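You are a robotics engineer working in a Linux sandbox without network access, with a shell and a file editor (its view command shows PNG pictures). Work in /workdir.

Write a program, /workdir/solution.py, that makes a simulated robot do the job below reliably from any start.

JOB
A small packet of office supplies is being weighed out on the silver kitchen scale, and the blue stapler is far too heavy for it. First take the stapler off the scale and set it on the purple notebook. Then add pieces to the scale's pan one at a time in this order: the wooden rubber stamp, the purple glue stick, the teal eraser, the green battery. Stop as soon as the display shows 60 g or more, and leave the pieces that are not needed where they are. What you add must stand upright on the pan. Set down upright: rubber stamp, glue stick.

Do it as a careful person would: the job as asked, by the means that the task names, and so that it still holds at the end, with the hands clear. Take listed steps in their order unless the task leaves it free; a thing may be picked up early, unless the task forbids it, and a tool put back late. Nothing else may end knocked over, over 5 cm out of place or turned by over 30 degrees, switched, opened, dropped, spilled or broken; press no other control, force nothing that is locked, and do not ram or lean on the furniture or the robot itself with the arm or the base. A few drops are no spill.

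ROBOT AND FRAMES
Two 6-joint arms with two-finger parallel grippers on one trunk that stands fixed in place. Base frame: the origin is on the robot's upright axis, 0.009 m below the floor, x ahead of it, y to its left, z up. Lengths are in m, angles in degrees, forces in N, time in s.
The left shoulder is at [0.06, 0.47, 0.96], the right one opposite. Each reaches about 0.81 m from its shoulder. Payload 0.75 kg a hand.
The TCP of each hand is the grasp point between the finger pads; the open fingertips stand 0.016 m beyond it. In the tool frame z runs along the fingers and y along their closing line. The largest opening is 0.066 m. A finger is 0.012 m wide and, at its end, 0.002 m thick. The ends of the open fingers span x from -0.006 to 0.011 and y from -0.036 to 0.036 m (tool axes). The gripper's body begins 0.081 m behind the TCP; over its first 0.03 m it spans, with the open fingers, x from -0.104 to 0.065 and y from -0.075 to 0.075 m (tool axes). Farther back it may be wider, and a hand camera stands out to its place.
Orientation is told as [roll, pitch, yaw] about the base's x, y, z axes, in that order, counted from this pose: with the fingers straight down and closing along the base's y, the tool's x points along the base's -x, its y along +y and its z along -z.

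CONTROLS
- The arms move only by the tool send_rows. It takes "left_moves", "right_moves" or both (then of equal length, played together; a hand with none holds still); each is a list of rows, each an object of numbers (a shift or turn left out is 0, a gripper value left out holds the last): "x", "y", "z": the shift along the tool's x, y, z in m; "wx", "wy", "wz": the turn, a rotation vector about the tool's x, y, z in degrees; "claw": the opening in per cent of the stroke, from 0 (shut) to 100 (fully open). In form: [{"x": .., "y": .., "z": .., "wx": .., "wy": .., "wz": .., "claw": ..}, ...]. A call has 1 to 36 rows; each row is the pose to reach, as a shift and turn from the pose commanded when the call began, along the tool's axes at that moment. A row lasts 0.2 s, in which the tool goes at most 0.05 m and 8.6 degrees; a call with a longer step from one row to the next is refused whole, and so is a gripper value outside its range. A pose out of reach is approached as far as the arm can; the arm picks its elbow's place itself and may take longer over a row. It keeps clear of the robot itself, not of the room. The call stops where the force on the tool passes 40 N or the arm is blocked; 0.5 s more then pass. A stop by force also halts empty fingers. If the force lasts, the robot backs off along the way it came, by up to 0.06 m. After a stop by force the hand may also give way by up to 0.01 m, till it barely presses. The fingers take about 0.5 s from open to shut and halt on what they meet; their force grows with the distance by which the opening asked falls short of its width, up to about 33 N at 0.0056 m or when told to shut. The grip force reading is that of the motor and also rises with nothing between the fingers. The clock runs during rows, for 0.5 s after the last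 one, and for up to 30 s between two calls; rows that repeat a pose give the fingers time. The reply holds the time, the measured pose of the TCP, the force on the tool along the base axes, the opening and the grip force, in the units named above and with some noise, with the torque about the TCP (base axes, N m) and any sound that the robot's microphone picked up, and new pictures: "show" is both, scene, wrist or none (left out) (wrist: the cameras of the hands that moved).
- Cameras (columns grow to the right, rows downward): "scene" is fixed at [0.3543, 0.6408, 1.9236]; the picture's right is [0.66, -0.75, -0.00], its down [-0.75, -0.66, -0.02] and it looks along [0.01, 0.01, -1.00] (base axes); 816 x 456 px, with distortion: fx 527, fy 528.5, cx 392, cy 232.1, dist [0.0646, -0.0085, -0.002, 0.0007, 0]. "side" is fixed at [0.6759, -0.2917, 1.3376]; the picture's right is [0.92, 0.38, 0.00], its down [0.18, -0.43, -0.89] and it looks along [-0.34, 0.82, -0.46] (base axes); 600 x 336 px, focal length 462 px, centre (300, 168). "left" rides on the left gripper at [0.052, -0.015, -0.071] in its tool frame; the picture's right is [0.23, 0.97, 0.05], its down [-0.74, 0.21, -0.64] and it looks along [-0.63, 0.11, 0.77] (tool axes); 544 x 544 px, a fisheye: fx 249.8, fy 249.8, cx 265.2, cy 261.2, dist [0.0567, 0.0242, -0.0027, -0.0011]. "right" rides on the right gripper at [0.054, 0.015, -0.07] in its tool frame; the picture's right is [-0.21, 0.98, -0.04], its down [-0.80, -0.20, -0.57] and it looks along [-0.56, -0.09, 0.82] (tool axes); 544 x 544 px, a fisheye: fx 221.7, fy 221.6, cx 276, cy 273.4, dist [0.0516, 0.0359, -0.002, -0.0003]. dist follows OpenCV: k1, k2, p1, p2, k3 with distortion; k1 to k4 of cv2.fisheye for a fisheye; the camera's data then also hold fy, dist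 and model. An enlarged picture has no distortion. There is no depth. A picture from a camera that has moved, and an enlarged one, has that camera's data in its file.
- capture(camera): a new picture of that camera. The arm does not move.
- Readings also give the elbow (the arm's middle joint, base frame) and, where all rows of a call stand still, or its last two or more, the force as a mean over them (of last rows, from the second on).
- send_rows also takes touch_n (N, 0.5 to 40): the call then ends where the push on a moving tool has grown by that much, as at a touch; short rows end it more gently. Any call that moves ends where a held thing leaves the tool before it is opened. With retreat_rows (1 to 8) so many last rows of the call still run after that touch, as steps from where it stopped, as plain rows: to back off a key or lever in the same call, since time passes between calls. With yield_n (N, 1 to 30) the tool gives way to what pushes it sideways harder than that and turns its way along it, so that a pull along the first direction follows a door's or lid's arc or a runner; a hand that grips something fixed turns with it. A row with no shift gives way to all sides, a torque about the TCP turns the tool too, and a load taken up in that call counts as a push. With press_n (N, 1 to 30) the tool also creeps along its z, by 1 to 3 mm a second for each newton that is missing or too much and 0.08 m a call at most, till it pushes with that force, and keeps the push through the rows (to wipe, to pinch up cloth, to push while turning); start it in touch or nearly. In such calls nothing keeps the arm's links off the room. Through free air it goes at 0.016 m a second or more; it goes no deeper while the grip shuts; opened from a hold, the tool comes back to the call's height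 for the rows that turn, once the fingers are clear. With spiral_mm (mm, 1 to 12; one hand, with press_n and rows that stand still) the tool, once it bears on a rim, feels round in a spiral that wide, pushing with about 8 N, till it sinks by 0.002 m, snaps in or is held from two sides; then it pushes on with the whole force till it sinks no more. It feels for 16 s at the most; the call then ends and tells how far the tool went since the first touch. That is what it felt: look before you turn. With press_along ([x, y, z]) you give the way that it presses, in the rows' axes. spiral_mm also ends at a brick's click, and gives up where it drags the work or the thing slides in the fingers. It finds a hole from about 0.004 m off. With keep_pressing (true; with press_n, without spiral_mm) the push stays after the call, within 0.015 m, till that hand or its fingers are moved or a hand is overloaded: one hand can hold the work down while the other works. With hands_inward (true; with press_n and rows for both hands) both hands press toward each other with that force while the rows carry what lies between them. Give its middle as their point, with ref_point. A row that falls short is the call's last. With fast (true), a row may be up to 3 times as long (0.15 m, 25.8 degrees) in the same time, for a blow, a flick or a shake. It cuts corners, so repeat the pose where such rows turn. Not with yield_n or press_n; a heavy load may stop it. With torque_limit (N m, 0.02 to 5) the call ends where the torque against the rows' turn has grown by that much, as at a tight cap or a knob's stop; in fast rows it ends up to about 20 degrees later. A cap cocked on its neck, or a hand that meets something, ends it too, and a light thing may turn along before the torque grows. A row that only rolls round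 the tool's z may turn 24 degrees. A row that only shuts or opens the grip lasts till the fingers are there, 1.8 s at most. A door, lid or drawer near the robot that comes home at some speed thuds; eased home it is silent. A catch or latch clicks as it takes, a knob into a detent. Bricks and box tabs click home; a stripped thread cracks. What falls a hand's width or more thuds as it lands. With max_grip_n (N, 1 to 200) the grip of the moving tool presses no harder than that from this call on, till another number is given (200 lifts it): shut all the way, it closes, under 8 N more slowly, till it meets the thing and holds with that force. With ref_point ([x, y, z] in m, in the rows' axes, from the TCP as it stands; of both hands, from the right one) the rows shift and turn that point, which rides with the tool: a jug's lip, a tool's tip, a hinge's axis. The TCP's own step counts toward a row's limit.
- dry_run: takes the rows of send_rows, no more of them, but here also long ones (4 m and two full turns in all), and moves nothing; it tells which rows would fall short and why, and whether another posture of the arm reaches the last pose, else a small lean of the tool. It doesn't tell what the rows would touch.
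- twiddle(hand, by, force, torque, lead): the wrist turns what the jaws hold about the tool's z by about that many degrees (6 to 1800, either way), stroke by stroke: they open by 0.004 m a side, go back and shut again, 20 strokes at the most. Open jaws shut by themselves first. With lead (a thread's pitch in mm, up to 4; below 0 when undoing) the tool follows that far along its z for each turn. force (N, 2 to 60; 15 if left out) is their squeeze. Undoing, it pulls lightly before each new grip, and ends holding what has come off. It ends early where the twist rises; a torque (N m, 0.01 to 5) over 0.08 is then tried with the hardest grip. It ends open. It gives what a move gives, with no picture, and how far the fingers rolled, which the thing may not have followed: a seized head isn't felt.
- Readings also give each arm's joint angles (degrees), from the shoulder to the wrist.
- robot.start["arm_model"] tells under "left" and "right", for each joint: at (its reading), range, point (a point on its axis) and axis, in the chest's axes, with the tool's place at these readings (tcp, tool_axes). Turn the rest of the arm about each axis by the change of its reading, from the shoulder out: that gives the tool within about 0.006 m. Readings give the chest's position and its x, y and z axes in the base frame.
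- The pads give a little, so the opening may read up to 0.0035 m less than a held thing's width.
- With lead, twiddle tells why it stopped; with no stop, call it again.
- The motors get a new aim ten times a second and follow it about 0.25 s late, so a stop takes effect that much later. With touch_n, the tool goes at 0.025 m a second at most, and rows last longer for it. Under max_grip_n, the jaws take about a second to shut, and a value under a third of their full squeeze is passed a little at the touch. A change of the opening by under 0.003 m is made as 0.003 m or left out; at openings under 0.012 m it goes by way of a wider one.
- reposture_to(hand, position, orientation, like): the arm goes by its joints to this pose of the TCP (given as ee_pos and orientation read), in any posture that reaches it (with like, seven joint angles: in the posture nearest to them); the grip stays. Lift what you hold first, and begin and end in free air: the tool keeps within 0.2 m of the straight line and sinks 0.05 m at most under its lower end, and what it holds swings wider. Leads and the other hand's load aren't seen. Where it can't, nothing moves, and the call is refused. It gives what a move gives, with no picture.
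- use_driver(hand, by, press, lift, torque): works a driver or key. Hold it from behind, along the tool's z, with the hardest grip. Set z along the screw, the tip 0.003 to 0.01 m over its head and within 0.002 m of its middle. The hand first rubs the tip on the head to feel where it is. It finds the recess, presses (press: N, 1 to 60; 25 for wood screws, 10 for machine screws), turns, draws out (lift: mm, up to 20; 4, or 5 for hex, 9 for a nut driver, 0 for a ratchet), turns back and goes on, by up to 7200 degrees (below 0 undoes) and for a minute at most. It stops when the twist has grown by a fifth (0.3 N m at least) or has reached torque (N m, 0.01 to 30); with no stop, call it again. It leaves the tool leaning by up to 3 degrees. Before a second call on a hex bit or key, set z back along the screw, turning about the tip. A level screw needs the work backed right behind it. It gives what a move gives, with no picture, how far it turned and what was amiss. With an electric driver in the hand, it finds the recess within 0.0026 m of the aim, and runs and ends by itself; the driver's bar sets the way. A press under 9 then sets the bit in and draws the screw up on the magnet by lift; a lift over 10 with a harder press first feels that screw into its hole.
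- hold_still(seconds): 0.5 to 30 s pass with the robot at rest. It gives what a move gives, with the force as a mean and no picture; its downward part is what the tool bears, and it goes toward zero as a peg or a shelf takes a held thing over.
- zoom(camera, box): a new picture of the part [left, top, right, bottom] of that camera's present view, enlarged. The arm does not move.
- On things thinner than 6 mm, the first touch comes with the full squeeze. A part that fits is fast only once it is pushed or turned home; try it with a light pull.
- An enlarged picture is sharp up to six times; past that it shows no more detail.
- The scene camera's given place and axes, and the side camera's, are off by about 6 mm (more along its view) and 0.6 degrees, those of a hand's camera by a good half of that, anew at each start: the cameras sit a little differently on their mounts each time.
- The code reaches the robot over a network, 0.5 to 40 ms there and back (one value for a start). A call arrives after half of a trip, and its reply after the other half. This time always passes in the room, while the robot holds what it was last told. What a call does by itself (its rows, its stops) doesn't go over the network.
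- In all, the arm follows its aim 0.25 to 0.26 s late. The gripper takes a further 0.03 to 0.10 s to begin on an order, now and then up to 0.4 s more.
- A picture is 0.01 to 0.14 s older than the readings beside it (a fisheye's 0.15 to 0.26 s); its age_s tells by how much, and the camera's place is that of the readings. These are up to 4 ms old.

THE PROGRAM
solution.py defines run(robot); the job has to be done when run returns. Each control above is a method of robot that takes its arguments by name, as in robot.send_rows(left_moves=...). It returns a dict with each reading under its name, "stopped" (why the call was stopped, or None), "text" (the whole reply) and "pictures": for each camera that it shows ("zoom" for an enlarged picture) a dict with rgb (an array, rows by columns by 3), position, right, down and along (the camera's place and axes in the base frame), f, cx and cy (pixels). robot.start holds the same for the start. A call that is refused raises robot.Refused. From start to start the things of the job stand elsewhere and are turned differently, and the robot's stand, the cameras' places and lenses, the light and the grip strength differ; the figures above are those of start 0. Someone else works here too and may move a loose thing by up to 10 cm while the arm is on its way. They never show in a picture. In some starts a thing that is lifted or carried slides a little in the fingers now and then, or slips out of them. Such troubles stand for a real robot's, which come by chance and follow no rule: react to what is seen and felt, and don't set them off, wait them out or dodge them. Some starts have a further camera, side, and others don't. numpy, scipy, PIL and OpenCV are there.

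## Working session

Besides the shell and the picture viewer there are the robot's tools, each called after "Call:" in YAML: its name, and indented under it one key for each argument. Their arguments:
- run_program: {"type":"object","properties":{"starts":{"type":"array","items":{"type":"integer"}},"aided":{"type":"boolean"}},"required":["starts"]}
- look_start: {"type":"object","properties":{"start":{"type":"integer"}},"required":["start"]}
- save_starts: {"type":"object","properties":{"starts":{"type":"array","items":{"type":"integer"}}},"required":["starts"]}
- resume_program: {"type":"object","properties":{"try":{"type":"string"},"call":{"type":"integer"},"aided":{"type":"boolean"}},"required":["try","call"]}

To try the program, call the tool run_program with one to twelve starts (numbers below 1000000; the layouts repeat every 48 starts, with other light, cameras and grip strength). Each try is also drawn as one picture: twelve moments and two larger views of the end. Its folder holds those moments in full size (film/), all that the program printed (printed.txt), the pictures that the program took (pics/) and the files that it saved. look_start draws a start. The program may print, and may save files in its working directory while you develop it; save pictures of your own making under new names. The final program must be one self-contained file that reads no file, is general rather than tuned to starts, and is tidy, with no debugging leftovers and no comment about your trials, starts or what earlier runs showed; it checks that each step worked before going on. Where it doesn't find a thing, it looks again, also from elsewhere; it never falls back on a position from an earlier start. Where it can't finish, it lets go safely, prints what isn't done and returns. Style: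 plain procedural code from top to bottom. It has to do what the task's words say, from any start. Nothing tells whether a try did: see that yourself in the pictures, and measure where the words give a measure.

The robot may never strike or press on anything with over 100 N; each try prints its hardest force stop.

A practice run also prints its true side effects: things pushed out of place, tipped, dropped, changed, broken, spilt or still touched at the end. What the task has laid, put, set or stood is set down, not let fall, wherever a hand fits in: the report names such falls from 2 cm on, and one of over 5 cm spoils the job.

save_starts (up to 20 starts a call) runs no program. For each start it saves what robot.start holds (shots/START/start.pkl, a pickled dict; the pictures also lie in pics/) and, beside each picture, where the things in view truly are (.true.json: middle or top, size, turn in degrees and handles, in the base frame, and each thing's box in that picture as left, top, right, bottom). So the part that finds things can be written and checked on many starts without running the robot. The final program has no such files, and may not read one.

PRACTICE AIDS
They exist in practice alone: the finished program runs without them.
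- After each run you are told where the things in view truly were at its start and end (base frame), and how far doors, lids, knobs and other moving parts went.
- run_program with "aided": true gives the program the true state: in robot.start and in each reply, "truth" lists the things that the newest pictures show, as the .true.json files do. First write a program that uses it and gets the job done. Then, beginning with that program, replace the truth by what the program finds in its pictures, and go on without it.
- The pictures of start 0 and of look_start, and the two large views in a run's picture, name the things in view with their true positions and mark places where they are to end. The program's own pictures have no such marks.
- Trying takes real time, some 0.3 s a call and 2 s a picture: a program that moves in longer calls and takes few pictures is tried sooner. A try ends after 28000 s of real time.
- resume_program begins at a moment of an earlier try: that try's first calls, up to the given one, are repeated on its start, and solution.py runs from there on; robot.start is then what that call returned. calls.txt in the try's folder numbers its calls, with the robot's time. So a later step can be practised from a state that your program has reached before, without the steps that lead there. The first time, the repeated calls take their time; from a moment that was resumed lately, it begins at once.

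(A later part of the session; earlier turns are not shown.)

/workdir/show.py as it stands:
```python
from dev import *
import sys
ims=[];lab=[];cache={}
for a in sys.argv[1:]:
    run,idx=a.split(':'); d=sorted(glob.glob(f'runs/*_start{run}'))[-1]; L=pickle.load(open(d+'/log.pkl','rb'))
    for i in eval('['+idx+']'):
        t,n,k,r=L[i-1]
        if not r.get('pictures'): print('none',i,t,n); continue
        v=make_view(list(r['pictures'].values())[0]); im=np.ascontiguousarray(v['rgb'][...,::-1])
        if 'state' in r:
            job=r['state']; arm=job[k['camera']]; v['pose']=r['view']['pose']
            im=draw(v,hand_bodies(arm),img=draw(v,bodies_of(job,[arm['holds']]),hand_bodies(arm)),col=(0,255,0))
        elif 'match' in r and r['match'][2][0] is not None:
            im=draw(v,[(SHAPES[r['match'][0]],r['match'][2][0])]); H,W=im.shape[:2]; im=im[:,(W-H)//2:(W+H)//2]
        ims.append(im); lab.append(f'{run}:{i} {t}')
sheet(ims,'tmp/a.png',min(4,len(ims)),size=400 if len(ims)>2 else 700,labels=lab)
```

Call:
run_program:
  starts: [178,179,180,181,182,183,184,185,186,187]

```text
start 178: the program ran to its end; ended at 141 s after 142 calls; force stops 0; side effects: none; picture: runs/028_start178/film.png
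truly, at the start (base frame, m): stapler middle [0.55, -0.101, 0.784], turned -111.0 degrees; notebook middle [0.461, 0.156, 0.757], turned -15.0 degrees; rubber stamp middle [0.275, -0.027, 0.789], turned 64.0 degrees; kitchen scale pan top [0.55, -0.101, 0.768], turned -111.0 degrees; glue stick middle [0.349, -0.291, 0.799], turned 96.0 degrees; kitchen scale tare button middle [0.433, -0.115, 0.769], slid to -0.0 (shut 0.0, open 0.002); eraser middle [0.319, -0.124, 0.756], turned -106.0 degrees; battery middle [0.437, -0.278, 0.757], turned -74.0 degrees; stapler arm middle [0.543, -0.099, 0.807], turned to -0.0 degrees (shut 0.0, open 6.0); punch lever middle [0.526, -0.354, 0.816], turned to -0.0 degrees (shut 0.0, open 30.0); punch pins middle [0.496, -0.366, 0.792], slid to -0.0 (shut 0.0, open 0.008); kitchen scale middle [0.533, -0.095, 0.759], turned -111.0 degrees; hole punch middle [0.518, -0.357, 0.774], turned -68.0 degrees; clear key middle [0.663, -0.331, 0.766], slid to -0.0 (shut 0.0, open 0.002); zero key middle [0.654, -0.356, 0.766], slid to -0.0 (shut 0.0, open 0.002); equals key middle [0.644, -0.381, 0.766], slid to -0.0 (shut 0.0, open 0.002)
truly, at the end (base frame, m): stapler middle [0.427, 0.134, 0.779], turned -29.0 degrees; notebook middle [0.461, 0.156, 0.757], turned -15.0 degrees; rubber stamp middle [0.56, -0.073, 0.807], turned 10.0 degrees; kitchen scale pan top [0.55, -0.101, 0.768], turned -111.0 degrees; glue stick middle [0.553, -0.136, 0.817], turned 84.0 degrees; punch pins middle [0.496, -0.366, 0.792], slid to -0.0 (shut 0.0, open 0.008); punch lever middle [0.526, -0.354, 0.816], turned to -0.0 degrees (shut 0.0, open 30.0); battery middle [0.437, -0.278, 0.757], turned -74.0 degrees; hole punch middle [0.518, -0.357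, 0.774], turned -68.0 degrees
truly, parts that move: kitchen scale tare button slides from 0 (shut) to 2 (open) mm: -0 at the start, -0 to -0 on the way, -0 at the end; stapler arm turns from 0 (shut) to 6 (open) degrees: -0 at the start, -0 to -0 on the way, -0 at the end; punch lever turns from 0 (shut) to 30 (open) degrees: -0 at the start, -0 to -0 on the way, -0 at the end; punch pins slides from 0 (shut) to 8 (open) mm: -0 at the start, -0 to -0 on the way, -0 at the end; clear key slides from 0 (shut) to 2 (open) mm: -0 at the start, -0 to -0 on the way, -0 at the end; zero key slides from 0 (shut) to 2 (open) mm: -0 at the start, -0 to -0 on the way, -0 at the end; equals key slides from 0 (shut) to 2 (open) mm: -0 at the start, -0 to -0 on the way, -0 at the end; plus key slides from 0 (shut) to 2 (open) mm: -0 at the start, -0 to -0 on the way, -0 at the end
stapl r7 g1 =0 | stamp r4 s2/2 g-0 =45 | glue  r2 s3/3 g2 =85 | Done.

start 179: the program ran to its end; ended at 137 s after 124 calls; force stops 0; side effects: none; picture: runs/028_start179/film.png
truly, at the start (base frame, m): stapler middle [0.516, -0.036, 0.775], turned -97.0 degrees; notebook middle [0.409, 0.191, 0.747], turned -8.0 degrees; rubber stamp middle [0.291, -0.007, 0.78], turned 92.0 degrees; kitchen scale pan top [0.516, -0.036, 0.759], turned -97.0 degrees; glue stick middle [0.316, -0.235, 0.789], turned -78.0 degrees; punch lever middle [0.489, -0.342, 0.806], turned to -0.0 degrees (shut 0.0, open 30.0); punch pins middle [0.456, -0.338, 0.783], slid to -0.0 (shut 0.0, open 0.008); stapler arm middle [0.509, -0.035, 0.797], turned to -0.0 degrees (shut 0.0, open 6.0); battery middle [0.458, -0.172, 0.748], turned -114.0 degrees; kitchen scale tare button middle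 [0.406, -0.078, 0.76], slid to -0.0 (shut 0.0, open 0.002); eraser middle [0.279, -0.107, 0.746], turned -90.0 degrees; kitchen scale middle [0.498, -0.034, 0.75], turned -97.0 degrees; hole punch middle [0.48, -0.341, 0.764], turned -97.0 degrees; clear key middle [0.652, -0.302, 0.756], slid to -0.0 (shut 0.0, open 0.002); one key middle [0.673, -0.286, 0.756], slid to -0.0 (shut 0.0, open 0.002); zero key middle [0.669, -0.323, 0.756], slid to -0.0 (shut 0.0, open 0.002)
truly, at the end (base frame, m): stapler middle [0.412, 0.188, 0.77], turned -41.0 degrees; notebook middle [0.409, 0.191, 0.747], turned -8.0 degrees; rubber stamp middle [0.518, -0.022, 0.798], turned 53.0 degrees; kitchen scale pan top [0.516, -0.036, 0.759], turned -97.0 degrees; glue stick middle [0.468, -0.073, 0.807], turned -49.0 degrees; punch lever middle [0.489, -0.342, 0.806], turned to -0.0 degrees (shut 0.0, open 30.0); punch pins middle [0.456, -0.338, 0.783], slid to -0.0 (shut 0.0, open 0.008); hole punch middle [0.48, -0.341, 0.764], turned -97.0 degrees; document middle [0.592, 0.451, 0.742], its own corners [[0.469, 0.585, 0.741], [0.425, 0.38, 0.743], [0.716, 0.318, 0.741], [0.76, 0.523, 0.743]], 100% lying open
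truly, parts that move: punch lever turns from 0 (shut) to 30 (open) degrees: -0 at the start, -0 to -0 on the way, -0 at the end; punch pins slides from 0 (shut) to 8 (open) mm: -0 at the start, -0 to -0 on the way, -0 at the end; stapler arm turns from 0 (shut) to 6 (open) degrees: -0 at the start, -0 to -0 on the way, -0 at the end; kitchen scale tare button slides from 0 (shut) to 2 (open) mm: -0 at the start, -0 to -0 on the way, -0 at the end; clear key slides from 0 (shut) to 2 (open) mm: -0 at the start, -0 to -0 on the way, -0 at the end; one key slides from 0 (shut) to 2 (open) mm: -0 at the start, -0 to -0 on the way, -0 at the end; zero key slides from 0 (shut) to 2 (open) mm: -0 at the start, -0 to -0 on the way, -0 at the end; four key slides from 0 (shut) to 2 (open) mm: -0 at the start, -0 to -0 on the way, -0 at the end
stapl l6 g1 =0 | stamp r5 g0 =45 | glue  r5 g1 =85 | Done.

start 180: the program ran to its end; ended at 151 s after 144 calls; force stops 0; side effects: none; picture: runs/028_start180/film.png
truly, at the start (base frame, m): stapler middle [0.617, 0.456, 0.793], turned -87.0 degrees; notebook middle [0.515, 0.705, 0.765], turned 6.0 degrees; rubber stamp middle [0.361, 0.591, 0.798], turned -167.0 degrees; kitchen scale pan top [0.617, 0.456, 0.777], turned -87.0 degrees; glue stick middle [0.382, 0.296, 0.807], turned -3.0 degrees; punch pins middle [0.542, 0.155, 0.8], slid to -0.0 (shut 0.0, open 0.008); punch lever middle [0.576, 0.154, 0.824], turned to -0.0 degrees (shut 0.0, open 30.0); eraser middle [0.395, 0.377, 0.764], turned -62.0 degrees; hole punch middle [0.566, 0.154, 0.782], turned -93.0 degrees; kitchen scale tare button middle [0.517, 0.395, 0.778], slid to -0.0 (shut 0.0, open 0.002); battery middle [0.554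, 0.297, 0.766], turned -102.0 degrees; stapler arm middle [0.611, 0.456, 0.815], turned to -0.0 degrees (shut 0.0, open 6.0); plus key middle [0.708, 0.15, 0.774], slid to -0.0 (shut 0.0, open 0.002); kitchen scale middle [0.599, 0.455, 0.768], turned -87.0 degrees; equals key middle [0.706, 0.176, 0.774], slid to -0.0 (shut 0.0, open 0.002); zero key middle [0.703, 0.203, 0.774], slid to -0.0 (shut 0.0, open 0.002)
truly, at the end (base frame, m): stapler middle [0.518, 0.703, 0.788], turned -24.0 degrees; notebook middle [0.515, 0.705, 0.765], turned 6.0 degrees; rubber stamp middle [0.63, 0.489, 0.816], turned -176.0 degrees; kitchen scale pan top [0.617, 0.456, 0.777], turned -87.0 degrees; glue stick middle [0.59, 0.424, 0.825], turned 32.0 degrees; copier power button middle [0.37, -0.631, 1.032], slid to -0.0 (shut 0.0, open 0.002); eraser middle [0.395, 0.377, 0.764], turned -62.0 degrees
truly, parts that move: punch pins slides from 0 (shut) to 8 (open) mm: -0 at the start, -0 to -0 on the way, -0 at the end; punch lever turns from 0 (shut) to 30 (open) degrees: -0 at the start, -0 to -0 on the way, -0 at the end; kitchen scale tare button slides from 0 (shut) to 2 (open) mm: -0 at the start, -0 to -0 on the way, -0 at the end; stapler arm turns from 0 (shut) to 6 (open) degrees: -0 at the start, -0 to -0 on the way, -0 at the end; plus key slides from 0 (shut) to 2 (open) mm: -0 at the start, -0 to -0 on the way, -0 at the end; equals key slides from 0 (shut) to 2 (open) mm: -0 at the start, -0 to -0 on the way, -0 at the end; zero key slides from 0 (shut) to 2 (open) mm: -0 at the start, -0 to -0 on the way, -0 at the end; clear key slides from 0 (shut) to 2 (open) mm: -0 at the start, -0 to -0 on the way, -0 at the end
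stapl l2 s1/0 s6/11 g1 =0 | stamp l3 g0 =45 | glue  l2 g0 =85 | Done.

start 181: the program ran to its end; ended at 207 s after 182 calls; force stops 0; side effects: none; picture: runs/028_start181/film.png
truly, at the start (base frame, m): stapler middle [0.524, 0.032, 0.776], turned -84.0 degrees; notebook middle [0.394, 0.257, 0.749], turned 1.0 degrees; rubber stamp middle [0.323, 0.076, 0.781], turned 59.0 degrees; kitchen scale pan top [0.524, 0.032, 0.76], turned -84.0 degrees; glue stick middle [0.439, -0.204, 0.791], turned -163.0 degrees; eraser middle [0.304, -0.106, 0.748], turned -77.0 degrees; kitchen scale tare button middle [0.426, -0.034, 0.761], slid to -0.0 (shut 0.0, open 0.002); stapler arm middle [0.517, 0.031, 0.799], turned to -0.0 degrees (shut 0.0, open 6.0); punch lever middle [0.556, -0.271, 0.808], turned to -0.0 degrees (shut 0.0, open 30.0); battery middle [0.546, -0.113, 0.749], turned -96.0 degrees; kitchen scale middle [0.506, 0.03, 0.751], turned -84.0 degrees; hole punch middle [0.547, -0.269, 0.766], turned -103.0 degrees
truly, at the end (base frame, m): stapler middle [0.399, 0.254, 0.771], turned -37.0 degrees; notebook middle [0.394, 0.257, 0.749], turned 1.0 degrees; rubber stamp middle [0.536, 0.061, 0.799], turned 21.0 degrees; kitchen scale pan top [0.524, 0.032, 0.76], turned -84.0 degrees; glue stick middle [0.498, 0.0, 0.809], turned -108.0 degrees; stapler arm middle [0.394, 0.248, 0.794], turned to -0.0 degrees (shut 0.0, open 6.0); document middle [0.552, 0.53, 0.744], its own corners [[0.419, 0.654, 0.742], [0.39, 0.446, 0.745], [0.684, 0.405, 0.743], [0.713, 0.613, 0.745]], 100% lying open; punch lever middle [0.556, -0.271, 0.808], turned to -0.0 degrees (shut 0.0, open 30.0); hole punch middle [0.547, -0.269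, 0.766], turned -103.0 degrees
truly, parts that move: kitchen scale tare button slides from 0 (shut) to 2 (open) mm: -0 at the start, -0 to -0 on the way, -0 at the end; stapler arm turns from 0 (shut) to 6 (open) degrees: -0 at the start, -0 to -0 on the way, -0 at the end; punch lever turns from 0 (shut) to 30 (open) degrees: -0 at the start, -0 to -0 on the way, -0 at the end; silver clip jaw turns from 0 (shut) to 30 (open) degrees: -0 at the start, -0 to -0 on the way, -0 at the end; clear key slides from 0 (shut) to 2 (open) mm: -0 at the start, -0 to -0 on the way, -0 at the end; zero key slides from 0 (shut) to 2 (open) mm: -0 at the start, -0 to -0 on the way, -0 at the end; one key slides from 0 (shut) to 2 (open) mm: -0 at the start, -0 to -0 on the way, -0 at the end; punch pins slides from 0 (shut) to 8 (open) mm: -0 at the start, -0 to -0 on the way, -0 at the end
stapl l4 Xtake@17 stapl l2 g1 stapl l3 s2/2 g-3 =0 | stamp l4 g-1 =45 | glue  r4 g1 =85 | Done.

start 182: the program ran to its end; ended at 135 s after 122 calls; force stops 0; side effects: none; picture: runs/028_start182/film.png
truly, at the start (base frame, m): stapler middle [0.504, -0.072, 0.784], turned -86.0 degrees; notebook middle [0.427, 0.147, 0.756], turned -7.0 degrees; rubber stamp middle [0.243, 0.022, 0.789], turned 96.0 degrees; kitchen scale pan top [0.504, -0.072, 0.768], turned -86.0 degrees; glue stick middle [0.398, -0.199, 0.798], turned -18.0 degrees; kitchen scale tare button middle [0.404, -0.134, 0.769], slid to -0.0 (shut 0.0, open 0.002); battery middle [0.424, -0.263, 0.757], turned -102.0 degrees; stapler arm middle [0.497, -0.073, 0.806], turned to -0.0 degrees (shut 0.0, open 6.0); eraser middle [0.283, -0.144, 0.755], turned -91.0 degrees; kitchen scale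 middle [0.486, -0.073, 0.759], turned -86.0 degrees; punch lever middle [0.519, -0.362, 0.815], turned to -0.0 degrees (shut 0.0, open 30.0); punch pins middle [0.486, -0.365, 0.791], slid to -0.0 (shut 0.0, open 0.008); hole punch middle [0.51, -0.363, 0.773], turned -86.0 degrees; clear key middle [0.634, -0.351, 0.765], slid to -0.0 (shut 0.0, open 0.002); one key middle [0.656, -0.336, 0.765], slid to -0.0 (shut 0.0, open 0.002); four key middle [0.677, -0.321, 0.765], slid to -0.0 (shut 0.0, open 0.002)
truly, at the end (base frame, m): stapler middle [0.427, 0.12, 0.779], turned -51.0 degrees; notebook middle [0.427, 0.147, 0.756], turned -7.0 degrees; rubber stamp middle [0.519, -0.038, 0.807], turned 18.0 degrees; kitchen scale pan top [0.504, -0.072, 0.768], turned -86.0 degrees; glue stick middle [0.489, -0.1, 0.816], turned -25.0 degrees; punch pins middle [0.486, -0.365, 0.791], slid to -0.0 (shut 0.0, open 0.008); punch lever middle [0.519, -0.362, 0.815], turned to -0.0 degrees (shut 0.0, open 30.0); hole punch middle [0.51, -0.363, 0.773], turned -86.0 degrees; battery middle [0.424, -0.263, 0.757], turned -102.0 degrees; eraser middle [0.283, -0.144, 0.755], turned -91.0 degrees
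truly, parts that move: kitchen scale tare button slides from 0 (shut) to 2 (open) mm: -0 at the start, -0 to -0 on the way, -0 at the end; stapler arm turns from 0 (shut) to 6 (open) degrees: -0 at the start, -0 to -0 on the way, -0 at the end; punch lever turns from 0 (shut) to 30 (open) degrees: -0 at the start, -0 to -0 on the way, -0 at the end; punch pins slides from 0 (shut) to 8 (open) mm: -0 at the start, -0 to -0 on the way, -0 at the end; clear key slides from 0 (shut) to 2 (open) mm: -0 at the start, -0 to -0 on the way, -0 at the end; one key slides from 0 (shut) to 2 (open) mm: -0 at the start, -0 to -0 on the way, -0 at the end; four key slides from 0 (shut) to 2 (open) mm: -0 at the start, -0 to -0 on the way, -0 at the end; seven key slides from 0 (shut) to 2 (open) mm: -0 at the start, -0 to -0 on the way, -0 at the end
stapl r5 g2 =0 | stamp r4 s6/5 g1 =45 | glue  r2 g-2 =85 | Done.

start 183: the program ran to its end; ended at 145 s after 127 calls; force stops 0; side effects: none; picture: runs/028_start183/film.png
truly, at the start (base frame, m): stapler middle [0.535, -0.028, 0.789], turned -85.0 degrees; notebook middle [0.467, 0.21, 0.761], turned -1.0 degrees; rubber stamp middle [0.248, 0.047, 0.794], turned 173.0 degrees; kitchen scale pan top [0.535, -0.028, 0.773], turned -85.0 degrees; glue stick middle [0.382, -0.158, 0.803], turned -128.0 degrees; eraser middle [0.296, -0.094, 0.761], turned -96.0 degrees; kitchen scale tare button middle [0.436, -0.092, 0.774], slid to -0.0 (shut 0.0, open 0.002); stapler arm middle [0.528, -0.029, 0.812], turned to -0.0 degrees (shut 0.0, open 6.0); kitchen scale middle [0.517, -0.03, 0.764], turned -85.0 degrees; punch lever middle [0.55, -0.317, 0.82], turned to -0.0 degrees (shut 0.0, open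 30.0); battery middle [0.566, -0.159, 0.762], turned -72.0 degrees; hole punch middle [0.541, -0.317, 0.778], turned -86.0 degrees; clear key middle [0.644, -0.285, 0.77], slid to -0.0 (shut 0.0, open 0.002); one key middle [0.666, -0.271, 0.77], slid to -0.0 (shut 0.0, open 0.002)
truly, at the end (base frame, m): stapler middle [0.468, 0.206, 0.784], turned -41.0 degrees; notebook middle [0.467, 0.21, 0.761], turned -1.0 degrees; rubber stamp middle [0.551, 0.0, 0.812], turned -86.0 degrees; kitchen scale pan top [0.535, -0.028, 0.773], turned -85.0 degrees; glue stick middle [0.508, -0.06, 0.821], turned -128.0 degrees; punch pins middle [0.517, -0.319, 0.797], slid to -0.0 (shut 0.0, open 0.008); punch lever middle [0.55, -0.317, 0.82], turned to -0.0 degrees (shut 0.0, open 30.0); hole punch middle [0.541, -0.317, 0.778], turned -86.0 degrees
truly, parts that move: kitchen scale tare button slides from 0 (shut) to 2 (open) mm: -0 at the start, -0 to -0 on the way, -0 at the end; stapler arm turns from 0 (shut) to 6 (open) degrees: -0 at the start, -0 to -0 on the way, -0 at the end; punch lever turns from 0 (shut) to 30 (open) degrees: -0 at the start, -0 to -0 on the way, -0 at the end; clear key slides from 0 (shut) to 2 (open) mm: -0 at the start, -0 to -0 on the way, -0 at the end; one key slides from 0 (shut) to 2 (open) mm: -0 at the start, -0 to -0 on the way, -0 at the end; punch pins slides from 0 (shut) to 8 (open) mm: -0 at the start, -0 to -0 on the way, -0 at the end; four key slides from 0 (shut) to 2 (open) mm: -0 at the start, -0 to -0 on the way, -0 at the end; seven key slides from 0 (shut) to 2 (open) mm: -0 at the start, -0 to -0 on the way, -0 at the end
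stapl l7 g0 =0 | stamp l6 g3 =45 | glue  r2 g0 =85 | Done.

start 184: the program ran to its end; ended at 155 s after 139 calls; force stops 0; side effects: none; picture: runs/028_start184/film.png
truly, at the start (base frame, m): stapler middle [0.512, 0.044, 0.789], turned -97.0 degrees; notebook middle [0.4, 0.267, 0.762], turned 1.0 degrees; rubber stamp middle [0.286, 0.069, 0.794], turned -58.0 degrees; kitchen scale pan top [0.512, 0.044, 0.773], turned -97.0 degrees; glue stick middle [0.391, -0.234, 0.804], turned 91.0 degrees; eraser middle [0.306, -0.011, 0.761], turned -123.0 degrees; kitchen scale tare button middle [0.402, 0.001, 0.775], slid to -0.0 (shut 0.0, open 0.002); stapler arm middle [0.505, 0.045, 0.812], turned to -0.0 degrees (shut 0.0, open 6.0); battery middle [0.457, -0.089, 0.762], turned -103.0 degrees; kitchen scale middle [0.494, 0.046, 0.764], turned -97.0 degrees; punch pins middle [0.515, -0.208, 0.797], slid to -0.0 (shut 0.0, open 0.008); punch lever middle [0.548, -0.203, 0.821], turned to -0.0 degrees (shut 0.0, open 30.0); hole punch middle [0.539, -0.204, 0.779], turned -80.0 degrees; document middle [0.666, 0.462, 0.757], its own corners [[0.487, 0.494, 0.756], [0.576, 0.304, 0.758], [0.845, 0.431, 0.759], [0.755, 0.621, 0.759]], 100% lying open; document middle [0.563, 0.557, 0.757], its own corners [[0.432, 0.683, 0.756], [0.401, 0.476, 0.758], [0.695, 0.431, 0.756], [0.726, 0.639, 0.758]], 100% lying open; document middle [0.689, 0.445, 0.758], its own corners [[0.51, 0.476, 0.758], [0.6, 0.286, 0.757], [0.868, 0.414, 0.761], [0.778, 0.603, 0.758]], 100% lying open
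truly, at the end (base frame, m): stapler middle [0.4, 0.266, 0.785], turned -149.0 degrees; notebook middle [0.401, 0.267, 0.762], turned 1.0 degrees; rubber stamp middle [0.5, 0.073, 0.812], turned -38.0 degrees; kitchen scale pan top [0.512, 0.044, 0.773], turned -97.0 degrees; glue stick middle [0.481, 0.019, 0.822], turned 149.0 degrees; stapler arm middle [0.396, 0.272, 0.807], turned to -0.0 degrees (shut 0.0, open 6.0); document middle [0.563, 0.557, 0.757], its own corners [[0.432, 0.683, 0.756], [0.401, 0.476, 0.758], [0.695, 0.431, 0.756], [0.726, 0.639, 0.758]], 100% lying open; punch pins middle [0.515, -0.208, 0.797], slid to -0.0 (shut 0.0, open 0.008); document middle [0.595, 0.592, 0.757], its own corners [[0.465, 0.719, 0.757], [0.432, 0.511, 0.756], [0.725, 0.465, 0.756], [0.758, 0.672, 0.762]], 100% lying open; punch lever middle [0.548, -0.203, 0.821], turned to -0.0 degrees (shut 0.0, open 30.0)
truly, parts that move: kitchen scale tare button slides from 0 (shut) to 2 (open) mm: -0 at the start, -0 to -0 on the way, -0 at the end; stapler arm turns from 0 (shut) to 6 (open) degrees: -0 at the start, -0 to 0.2 on the way, -0 at the end; punch pins slides from 0 (shut) to 8 (open) mm: -0 at the start, -0 to -0 on the way, -0 at the end; punch lever turns from 0 (shut) to 30 (open) degrees: -0 at the start, -0 to -0 on the way, -0 at the end; clear key slides from 0 (shut) to 2 (open) mm: -0 at the start, -0 to -0 on the way, -0 at the end; one key slides from 0 (shut) to 2 (open) mm: -0 at the start, -0 to -0 on the way, -0 at the end; zero key slides from 0 (shut) to 2 (open) mm: -0 at the start, -0 to -0 on the way, -0 at the end; four key slides from 0 (shut) to 2 (open) mm: -0 at the start, -0 to -0 on the way, -0 at the end
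stapl l3 Xtake@17 stapl l3 s9/13 g1 =0 | stamp l3 g-2 =45 | glue  r4 g2 =85 | Done.

start 185: the program ran to its end; ended at 170 s after 151 calls; force stops 0; side effects: none; picture: runs/028_start185/film.png
truly, at the start (base frame, m): stapler middle [0.508, 0.054, 0.788], turned -82.0 degrees; notebook middle [0.366, 0.277, 0.761], turned 5.0 degrees; rubber stamp middle [0.245, 0.037, 0.793], turned -155.0 degrees; kitchen scale pan top [0.508, 0.054, 0.772], turned -82.0 degrees; glue stick middle [0.346, -0.158, 0.803], turned -46.0 degrees; kitchen scale tare button middle [0.413, -0.016, 0.773], slid to -0.0 (shut 0.0, open 0.002); eraser middle [0.285, -0.072, 0.76], turned -105.0 degrees; battery middle [0.465, -0.11, 0.761], turned -137.0 degrees; stapler arm middle [0.501, 0.053, 0.811], turned to -0.0 degrees (shut 0.0, open 6.0); punch lever middle [0.536, -0.205, 0.82], turned to -0.0 degrees (shut 0.0, open 30.0); punch pins middle [0.505, -0.218, 0.796], slid to -0.0 (shut 0.0, open 0.008); kitchen scale middle [0.49, 0.051, 0.763], turned -82.0 degrees; hole punch middle [0.527, -0.209, 0.778], turned -67.0 degrees; document middle [0.629, 0.478, 0.756], its own corners [[0.448, 0.5, 0.755], [0.548, 0.315, 0.757], [0.809, 0.456, 0.758], [0.71, 0.64, 0.758]], 100% lying open; document middle [0.653, 0.462, 0.756], its own corners [[0.473, 0.483, 0.757], [0.573, 0.299, 0.756], [0.834, 0.44, 0.759], [0.733, 0.625, 0.757]], 100% lying open; document middle [0.522, 0.567, 0.755], its own corners [[0.384, 0.686, 0.754], [0.364, 0.477, 0.756], [0.659, 0.448, 0.754], [0.68, 0.657, 0.756]], 100% lying open
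truly, at the end (base frame, m): stapler middle [0.368, 0.282, 0.783], turned -25.0 degrees; notebook middle [0.364, 0.279, 0.761], turned 5.0 degrees; rubber stamp middle [0.516, 0.087, 0.811], turned -156.0 degrees; kitchen scale pan top [0.508, 0.054, 0.772], turned -82.0 degrees; glue stick middle [0.484, 0.021, 0.821], turned -15.0 degrees; stapler arm middle [0.365, 0.276, 0.806], turned to -0.0 degrees (shut 0.0, open 6.0); document middle [0.522, 0.567, 0.755], its own corners [[0.384, 0.686, 0.754], [0.364, 0.477, 0.756], [0.659, 0.448, 0.754], [0.68, 0.657, 0.756]], 100% lying open; document middle [0.552, 0.603, 0.755], its own corners [[0.415, 0.724, 0.756], [0.393, 0.515, 0.754], [0.688, 0.483, 0.755], [0.71, 0.692, 0.76]], 100% lying open; punch pins middle [0.505, -0.218, 0.796], slid to -0.0 (shut 0.0, open 0.008); punch lever middle [0.536, -0.205, 0.82], turned to -0.0 degrees (shut 0.0, open 30.0); document middle [0.572, 0.679, 0.755], its own corners [[0.428, 0.79, 0.756], [0.419, 0.58, 0.754], [0.716, 0.568, 0.755], [0.724, 0.778, 0.761]], 100% lying open; document middle [0.589, 0.654, 0.755], its own corners [[0.459, 0.781, 0.758], [0.425, 0.574, 0.754], [0.718, 0.527, 0.755], [0.752, 0.734, 0.758]], 100% lying open
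truly, parts that move: kitchen scale tare button slides from 0 (shut) to 2 (open) mm: -0 at the start, -0 to -0 on the way, -0 at the end; stapler arm turns from 0 (shut) to 6 (open) degrees: -0 at the start, -0 to -0 on the way, -0 at the end; punch lever turns from 0 (shut) to 30 (open) degrees: -0 at the start, -0 to -0 on the way, -0 at the end; punch pins slides from 0 (shut) to 8 (open) mm: -0 at the start, -0 to -0 on the way, -0 at the end; silver clip jaw turns from 0 (shut) to 30 (open) degrees: -0 at the start, -0 to -0 on the way, -0 at the end; clear key slides from 0 (shut) to 2 (open) mm: -0 at the start, -0 to -0 on the way, -0 at the end; one key slides from 0 (shut) to 2 (open) mm: -0 at the start, -0 to -0 on the way, -0 at the end; zero key slides from 0 (shut) to 2 (open) mm: -0 at the start, -0 to -0 on the way, -0 at the end
stapl l3 s6/5 STOP 25 carry stopped in row 7 (left hand): the held t Xcarry@26 stapl l2 s7/3 g1 =0 | stamp l3 g-1 =45 | glue  r4 s11/1 g1 =85 | Done.

start 186: the program ran to its end; ended at 149 s after 146 calls; force stops 0; side effects: none; picture: runs/028_start186/film.png
truly, at the start (base frame, m): stapler middle [0.506, 0.033, 0.777], turned -108.0 degrees; notebook middle [0.417, 0.27, 0.75], turned -2.0 degrees; rubber stamp middle [0.283, 0.175, 0.782], turned 174.0 degrees; kitchen scale pan top [0.506, 0.033, 0.761], turned -108.0 degrees; glue stick middle [0.323, -0.114, 0.792], turned -157.0 degrees; eraser middle [0.302, -0.055, 0.749], turned -135.0 degrees; kitchen scale tare button middle [0.391, 0.012, 0.762], slid to -0.0 (shut 0.0, open 0.002); punch lever middle [0.481, -0.221, 0.809], turned to -0.0 degrees (shut 0.0, open 30.0); punch pins middle [0.448, -0.218, 0.785], slid to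 -0.0 (shut 0.0, open 0.008); battery middle [0.449, -0.123, 0.75], turned -89.0 degrees; stapler arm middle [0.5, 0.035, 0.8], turned to -0.0 degrees (shut 0.0, open 6.0); hole punch middle [0.472, -0.22, 0.767], turned -95.0 degrees; kitchen scale middle [0.489, 0.039, 0.752], turned -108.0 degrees; clear key middle [0.589, -0.219, 0.759], slid to -0.0 (shut 0.0, open 0.002); zero key middle [0.592, -0.246, 0.759], slid to -0.0 (shut 0.0, open 0.002); one key middle [0.614, -0.216, 0.759], slid to -0.0 (shut 0.0, open 0.002)
truly, at the end (base frame, m): stapler middle [0.421, 0.266, 0.772], turned -152.0 degrees; notebook middle [0.417, 0.27, 0.75], turned -2.0 degrees; rubber stamp middle [0.515, 0.061, 0.8], turned -152.0 degrees; kitchen scale pan top [0.506, 0.033, 0.761], turned -108.0 degrees; glue stick middle [0.494, -0.008, 0.81], turned -144.0 degrees; stapler arm middle [0.418, 0.272, 0.795], turned to -0.0 degrees (shut 0.0, open 6.0); punch lever middle [0.481, -0.221, 0.809], turned to -0.0 degrees (shut 0.0, open 30.0); punch pins middle [0.448, -0.218, 0.785], slid to -0.0 (shut 0.0, open 0.008); document middle [0.581, 0.548, 0.744], its own corners [[0.454, 0.678, 0.743], [0.416, 0.471, 0.746], [0.708, 0.417, 0.744], [0.746, 0.624, 0.746]], 100% lying open; hole punch middle [0.472, -0.22, 0.767], turned -95.0 degrees
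truly, parts that move: kitchen scale tare button slides from 0 (shut) to 2 (open) mm: -0 at the start, -0 to -0 on the way, -0 at the end; punch lever turns from 0 (shut) to 30 (open) degrees: -0 at the start, -0 to -0 on the way, -0 at the end; punch pins slides from 0 (shut) to 8 (open) mm: -0 at the start, -0 to -0 on the way, -0 at the end; stapler arm turns from 0 (shut) to 6 (open) degrees: -0 at the start, -0 to -0 on the way, -0 at the end; clear key slides from 0 (shut) to 2 (open) mm: -0 at the start, -0 to -0 on the way, -0 at the end; zero key slides from 0 (shut) to 2 (open) mm: -0 at the start, -0 to -0 on the way, -0 at the end; one key slides from 0 (shut) to 2 (open) mm: -0 at the start, -0 to -0 on the way, -0 at the end; four key slides from 0 (shut) to 2 (open) mm: -0 at the start, -0 to -0 on the way, -0 at the end
stapl l3 s18/1 s3/1 g3 =0 | stamp l4 g-0 =45 | glue  l3 g2 =85 | Done.

start 187: the program ran to its end; ended at 136 s after 120 calls; force stops 0; side effects: none; picture: runs/028_start187/film.png
truly, at the start (base frame, m): stapler middle [0.507, -0.028, 0.789], turned -85.0 degrees; notebook middle [0.434, 0.202, 0.761], turned -6.0 degrees; rubber stamp middle [0.251, 0.0, 0.794], turned -159.0 degrees; kitchen scale pan top [0.506, -0.028, 0.773], turned -85.0 degrees; glue stick middle [0.385, -0.238, 0.803], turned -84.0 degrees; kitchen scale tare button middle [0.408, -0.092, 0.774], slid to -0.0 (shut 0.0, open 0.002); eraser middle [0.277, -0.093, 0.761], turned -79.0 degrees; battery middle [0.44, -0.203, 0.762], turned -99.0 degrees; stapler arm middle [0.5, -0.028, 0.812], turned to -0.0 degrees (shut 0.0, open 6.0); punch lever middle [0.475, -0.311, 0.82], turned to -0.0 degrees (shut 0.0, open 30.0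); kitchen scale middle [0.489, -0.03, 0.764], turned -85.0 degrees; hole punch middle [0.466, -0.308, 0.778], turned -110.0 degrees; clear key middle [0.591, -0.279, 0.77], slid to -0.0 (shut 0.0, open 0.002); zero key middle [0.594, -0.306, 0.77], slid to -0.0 (shut 0.0, open 0.002); one key middle [0.616, -0.276, 0.77], slid to -0.0 (shut 0.0, open 0.002); equals key middle [0.597, -0.332, 0.77], slid to -0.0 (shut 0.0, open 0.002)
truly, at the end (base frame, m): stapler middle [0.437, 0.2, 0.784], turned -45.0 degrees; notebook middle [0.434, 0.202, 0.761], turned -6.0 degrees; rubber stamp middle [0.502, 0.017, 0.812], turned -175.0 degrees; kitchen scale pan top [0.506, -0.028, 0.773], turned -85.0 degrees; glue stick middle [0.481, -0.061, 0.821], turned -44.0 degrees; punch lever middle [0.475, -0.311, 0.82], turned to -0.0 degrees (shut 0.0, open 30.0); hole punch middle [0.466, -0.308, 0.778], turned -110.0 degrees; battery middle [0.44, -0.203, 0.762], turned -99.0 degrees; plus key middle [0.6, -0.359, 0.77], slid to -0.0 (shut 0.0, open 0.002); equals key middle [0.597, -0.332, 0.77], slid to -0.0 (shut 0.0, open 0.002); stapler arm middle [0.432, 0.195, 0.807], turned to -0.0 degrees (shut 0.0, open 6.0); zero key middle [0.594, -0.306, 0.77], slid to -0.0 (shut 0.0, open 0.002)
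truly, parts that move: kitchen scale tare button slides from 0 (shut) to 2 (open) mm: -0 at the start, -0 to -0 on the way, -0 at the end; stapler arm turns from 0 (shut) to 6 (open) degrees: -0 at the start, -0 to -0 on the way, -0 at the end; punch lever turns from 0 (shut) to 30 (open) degrees: -0 at the start, -0 to -0 on the way, -0 at the end; clear key slides from 0 (shut) to 2 (open) mm: -0 at the start, -0 to -0 on the way, -0 at the end; zero key slides from 0 (shut) to 2 (open) mm: -0 at the start, -0 to -0 on the way, -0 at the end; one key slides from 0 (shut) to 2 (open) mm: -0 at the start, -0 to -0 on the way, -0 at the end; equals key slides from 0 (shut) to 2 (open) mm: -0 at the start, -0 to -0 on the way, -0 at the end; plus key slides from 0 (shut) to 2 (open) mm: -0 at the start, -0 to -0 on the way, -0 at the end
stapl l7 g1 =0 | stamp l4 g-1 =45 | glue  r3 g1 =85 | Done.
```

```bash
cd /workdir && head -30 runs/028_start181/trace.txt | cut -c1-200; echo; head -12 runs/028_start185/trace.txt | cut -c1-200; python show.py 181:13,15,17 185:22,25
```

```text
 11 survey True L0.729 sl71 ne71 sp73 ge95 sm93 es98 bt83  scale[508  27] noteb[399 252] stapl[526  30] glue [ 440 -207] stamp[325  76] erase[ 303 -107] batte[ 572 -120]L
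 11 PLAN stapler left c4.1 lean 43 to [399 252 742]
 13 look l 0.99 [  3   3 -16] [ 0  1 -4] sight stapler 0.98 [-1  0]
 15 look l 0.46 [  9 -10 -14] [ 3 -3 -5] sight stapler 0.70 [0 0]
 17 look l 0.02 [  9 -10 -14] [ 3 -3 -5] sight stapler 0.14 None
 17 FAIL take
 27 survey True L0.729 sl91 ne69 sp78 ge94 sm91 es98 bt81  scale[508  27] noteb[399 252] stapl[476  69] glue [ 440 -207] stamp[325  76] erase[ 303 -107] batte[ 572 -120]L
 27 PLAN stapler left c2.5 lean 25 to [399 252 742]
 29 look l 0.92 [  2   1 -10] [ 0  2 -3] sight stapler 0.99 [0 0]
 31 look l 0.84 [  2   1 -11] [-1  2 -3] sight stapler 0.92 [0 0]
 33 look l 0.70 [  1   0 -11] [-2  3 -3] sight stapler 0.79 [0 0]
 36 look l 0.56 [  2  -1 -14] [-1  2 -5]
 38 look l 0.53 [  3  -1 -14] [-1  2 -4] held 0.76 0.76/0.76 tilt 2 h 38 o 29.4 sup 0.94/18
 40 look l 1.00 [  3   2 -15] [-1  2 -4] held 0.76 0.65/0.65 tilt 2 h 36 o 29.4 sup 0.00/4
 42 look l 0.89 [  2   0 -16] [-1  2 -3] held 0.76 0.43/0.43 tilt 1 h 32 o 29.4 sup 0.84/25
 44 look l 0.00 [  2   0 -16] [-1  2 -3] held 0.76 0.54/0.54 tilt 0 h 31 o 29.4 sup 0.00/6 sight notebook 0.00 None
 46 look l 0.00 [  2   0 -16] [-1  2 -3] held 0.76 0.51/0.51 tilt 2 h 32 o 29.4 sup 0.00/6
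 48 look l 0.83 [  2   1 -16] [-2  2 -3] held 0.76 0.41/0.41 tilt 1 h 31 o 29.4 sup 0.77/26
 50 look l 0.88 [  2   2 -16] [-1  2 -4] held 0.76 0.68/0.68 tilt 1 h 36 o 29.4 sup 0.00/3
 52 look l 0.48 [  2   3 -14] [ 0  1 -4] held 0.76 0.81/0.81 tilt 2 h 38 o 29.4 sup 1.00/13
 54 look l 0.44 [  2   2 -13] [ 0  1 -4] held 0.76 0.81/0.81 tilt 0 h 28 o 29.4 sup 1.00/7
 59 lowered gap 0.9
 70 survey True L0.729 sl92 ne68 sp76 ge95 sm93 es99 bt81  scale[508  28] noteb[399 252] stapl[477  68] glue [ 440 -207] stamp[325  76] erase[ 303 -107] batte[ 572 -120]L
 70 PLAN stapler left c3.3 lean 15 to [399 252 742]
 72 look l 0.79 [  3   2 -11] [ 1  2 -3] sight stapler 0.85 [0 0]
 74 look l 0.79 [  1   2 -13] [ 1  1 -3] sight stapler 0.97 [-1  0]
 76 look l 0.78 [  2   1 -14] [ 1  1 -3] sight stapler 1.00 [-1  0]
 81 look l 0.58 [  1   4 -11] [ 0  2 -4]
 83 look l 0.52 [  0   2 -11] [ 0  2 -3] held 0.71 0.65/0.65 tilt 3 h 40 o 29.7 sup 0.94/34
 85 look l 0.41 [  0   2 -11] [ 1  2 -3] held 0.71 0.67/0.67 tilt 2 h 37 o 29.7 sup 0.00/5

 12 survey True L0.759 sl89 ne82 sp100 ge27 ge97 sm98 es65 bt82  scale[489  51] noteb[367 275] stapl[506  54] glue [ 348 -160] stamp[243  35] erase[287 -74] batte[ 481 -129]L
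 12 PLAN stapler left c3.3 lean 35 to [367 275 772]
 14 look l 0.99 [1 5 7] [-2  1  4] sight stapler 0.97 [0 0]
 16 look l 0.96 [2 5 5] [-2  0  4] sight stapler 0.93 [0 0]
 18 look l 0.86 [2 4 6] [-2  0  4] sight stapler 0.86 [0 0]
 21 look l 1.00 [2 4 6] [-2  0  4]
 23 look l 1.00 [2 4 6] [-2  0  4] held 0.70 0.51/0.68 tilt 5 h 29 o 31.3 SLID [6 0 2] [ 0.  5. -0.] sup 0.00/0
 25 look l 0.95 [2 4 6] [-2  0  4] held 0.70 0.56/0.56 tilt 4 h 41 o 31.3 sup 0.91/11
 26 STOP stopped in row 7 (left hand): the held thing left the tool; the commanded pose is now the measured one
 26 FAIL carry
 37 survey True L0.759 sl93 ne99 sp84 ge96 sm99 es65 bt83  scale[489  51] noteb[366 277] stapl[445 146]L glue [ 348 -160] stamp[243  35] erase[287 -74] batte[ 481 -129]L
 37 PLAN stapler left c1.8 lean 12 to [366 277 772]
none 22 carry send_rows
```

View /workdir/tmp/a.png

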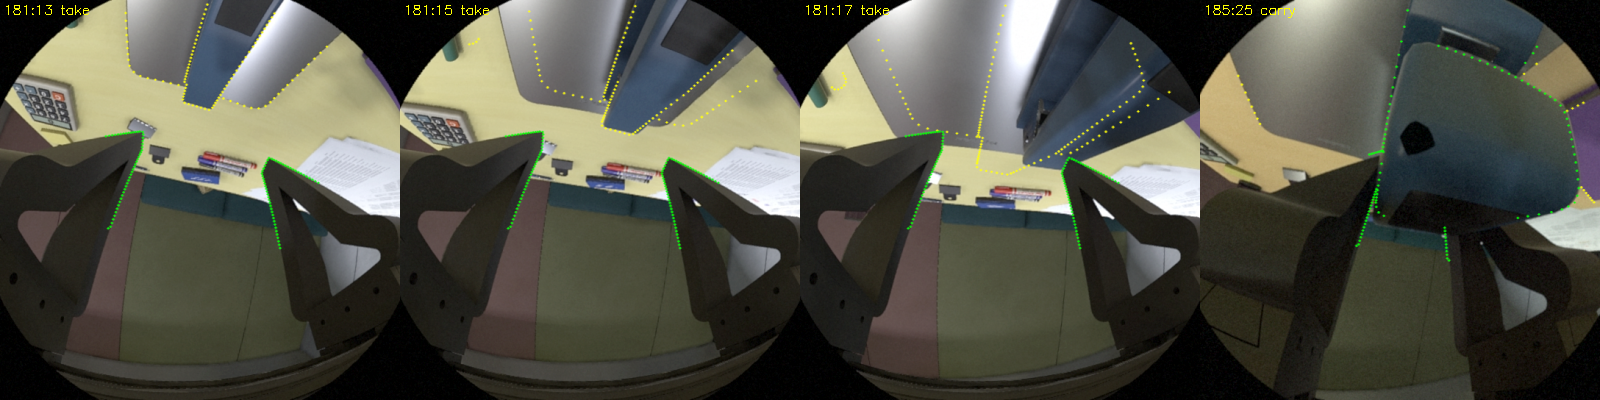

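```bash
cd /workdir && sed -n 31,36p runs/028_start181/trace.txt | cut -c1-200; python show.py 181:5,6,21,7,42,44,89,36; grep -h "sight \(notebook\|scale\)" runs/0[12]*/trace.txt | sed 's/.*sup //' | awk '{split($1,a,"/"); print a[2],a[1],$3,$4}' | sort -n | head -24 | tr '\n' ';'; echo; grep "sight \(notebook\|scale\)" runs/0[12]*/trace.txt | sed 's/:.*sup / /' | sort -k5 -n | head -12
```

```text
 87 look l 0.92 [ -3  -1 -19] [ 0  2 -4] held 0.71 0.56/0.76 tilt 1 h 26 o 29.7 SLID [ 0 -2 -2] [ 1.  1. -1.] sup 0.93/28
 89 look l 1.00 [ -2  -1 -17] [ 1  2 -5] held 0.71 0.86/0.86 tilt 1 h 33 o 29.7 sup 1.00/10 sight notebook 1.00 [0 0]
 91 look l 1.00 [ -2  -1 -16] [ 1  2 -6] held 0.71 0.75/0.75 tilt 0 h 23 o 29.7 sup 1.00/9
 97 lowered gap -3.4
108 survey True L0.729 sl100 ne69 sp91 ge95 sm96 es99 bt83  scale[508  28] noteb[399 252] stapl[401 253] glue [ 440 -207] stamp[325  76] erase[ 303 -107] batte[ 572 -120]L
109 weigh 0
6 0.00 notebook 0.00;6 0.83 notebook 0.83;10 1.00 notebook 1.00;10 1.00 notebook 1.00;11 0.55 scale 1.00;11 0.91 notebook 0.83;14 1.00 scale 0.93;17 0.94 notebook 0.94;17 0.94 scale 0.88;17 1.00 notebook 1.00;18 0.83 notebook 0.83;18 0.94 notebook 0.94;18 0.94 notebook 0.94;20 0.85 notebook 0.85;20 0.95 notebook 0.95;20 0.95 scale 0.95;20 0.95 scale 1.00;21 0.86 notebook 0.86;21 0.90 notebook 0.90;21 0.95 notebook 0.95;22 0.95 notebook 0.95;22 1.00 notebook 1.00;23 0.61 notebook 0.61;23 0.87 notebook 0.83;
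runs/028_start181/trace.txt 0.00/6 sight notebook 0.00 None
runs/011_start110/trace.txt 0.56/87 sight scale 0.56 [0 0]
runs/013_start131/trace.txt 0.61/28 sight notebook 0.61 [0 0]
runs/022_start146/trace.txt 0.61/23 sight notebook 0.61 [0 0]
runs/020_start142/trace.txt 0.62/102 sight scale 0.64 [0 0]
runs/024_start160/trace.txt 0.62/92 sight scale 0.64 [-1  0]
runs/020_start142/trace.txt 0.73/55 sight scale 0.69 [0 0]
runs/015_start135/trace.txt 0.71/31 sight scale 0.71 [0 0]
runs/026_start170/trace.txt 0.70/121 sight scale 0.74 [0 0]
runs/015_start133/trace.txt 0.75/44 sight notebook 0.75 [0 0]
runs/025_start154/trace.txt 0.75/79 sight scale 0.75 [0 0]
runs/028_start184/trace.txt 0.73/77 sight scale 0.75 [0 0]
```

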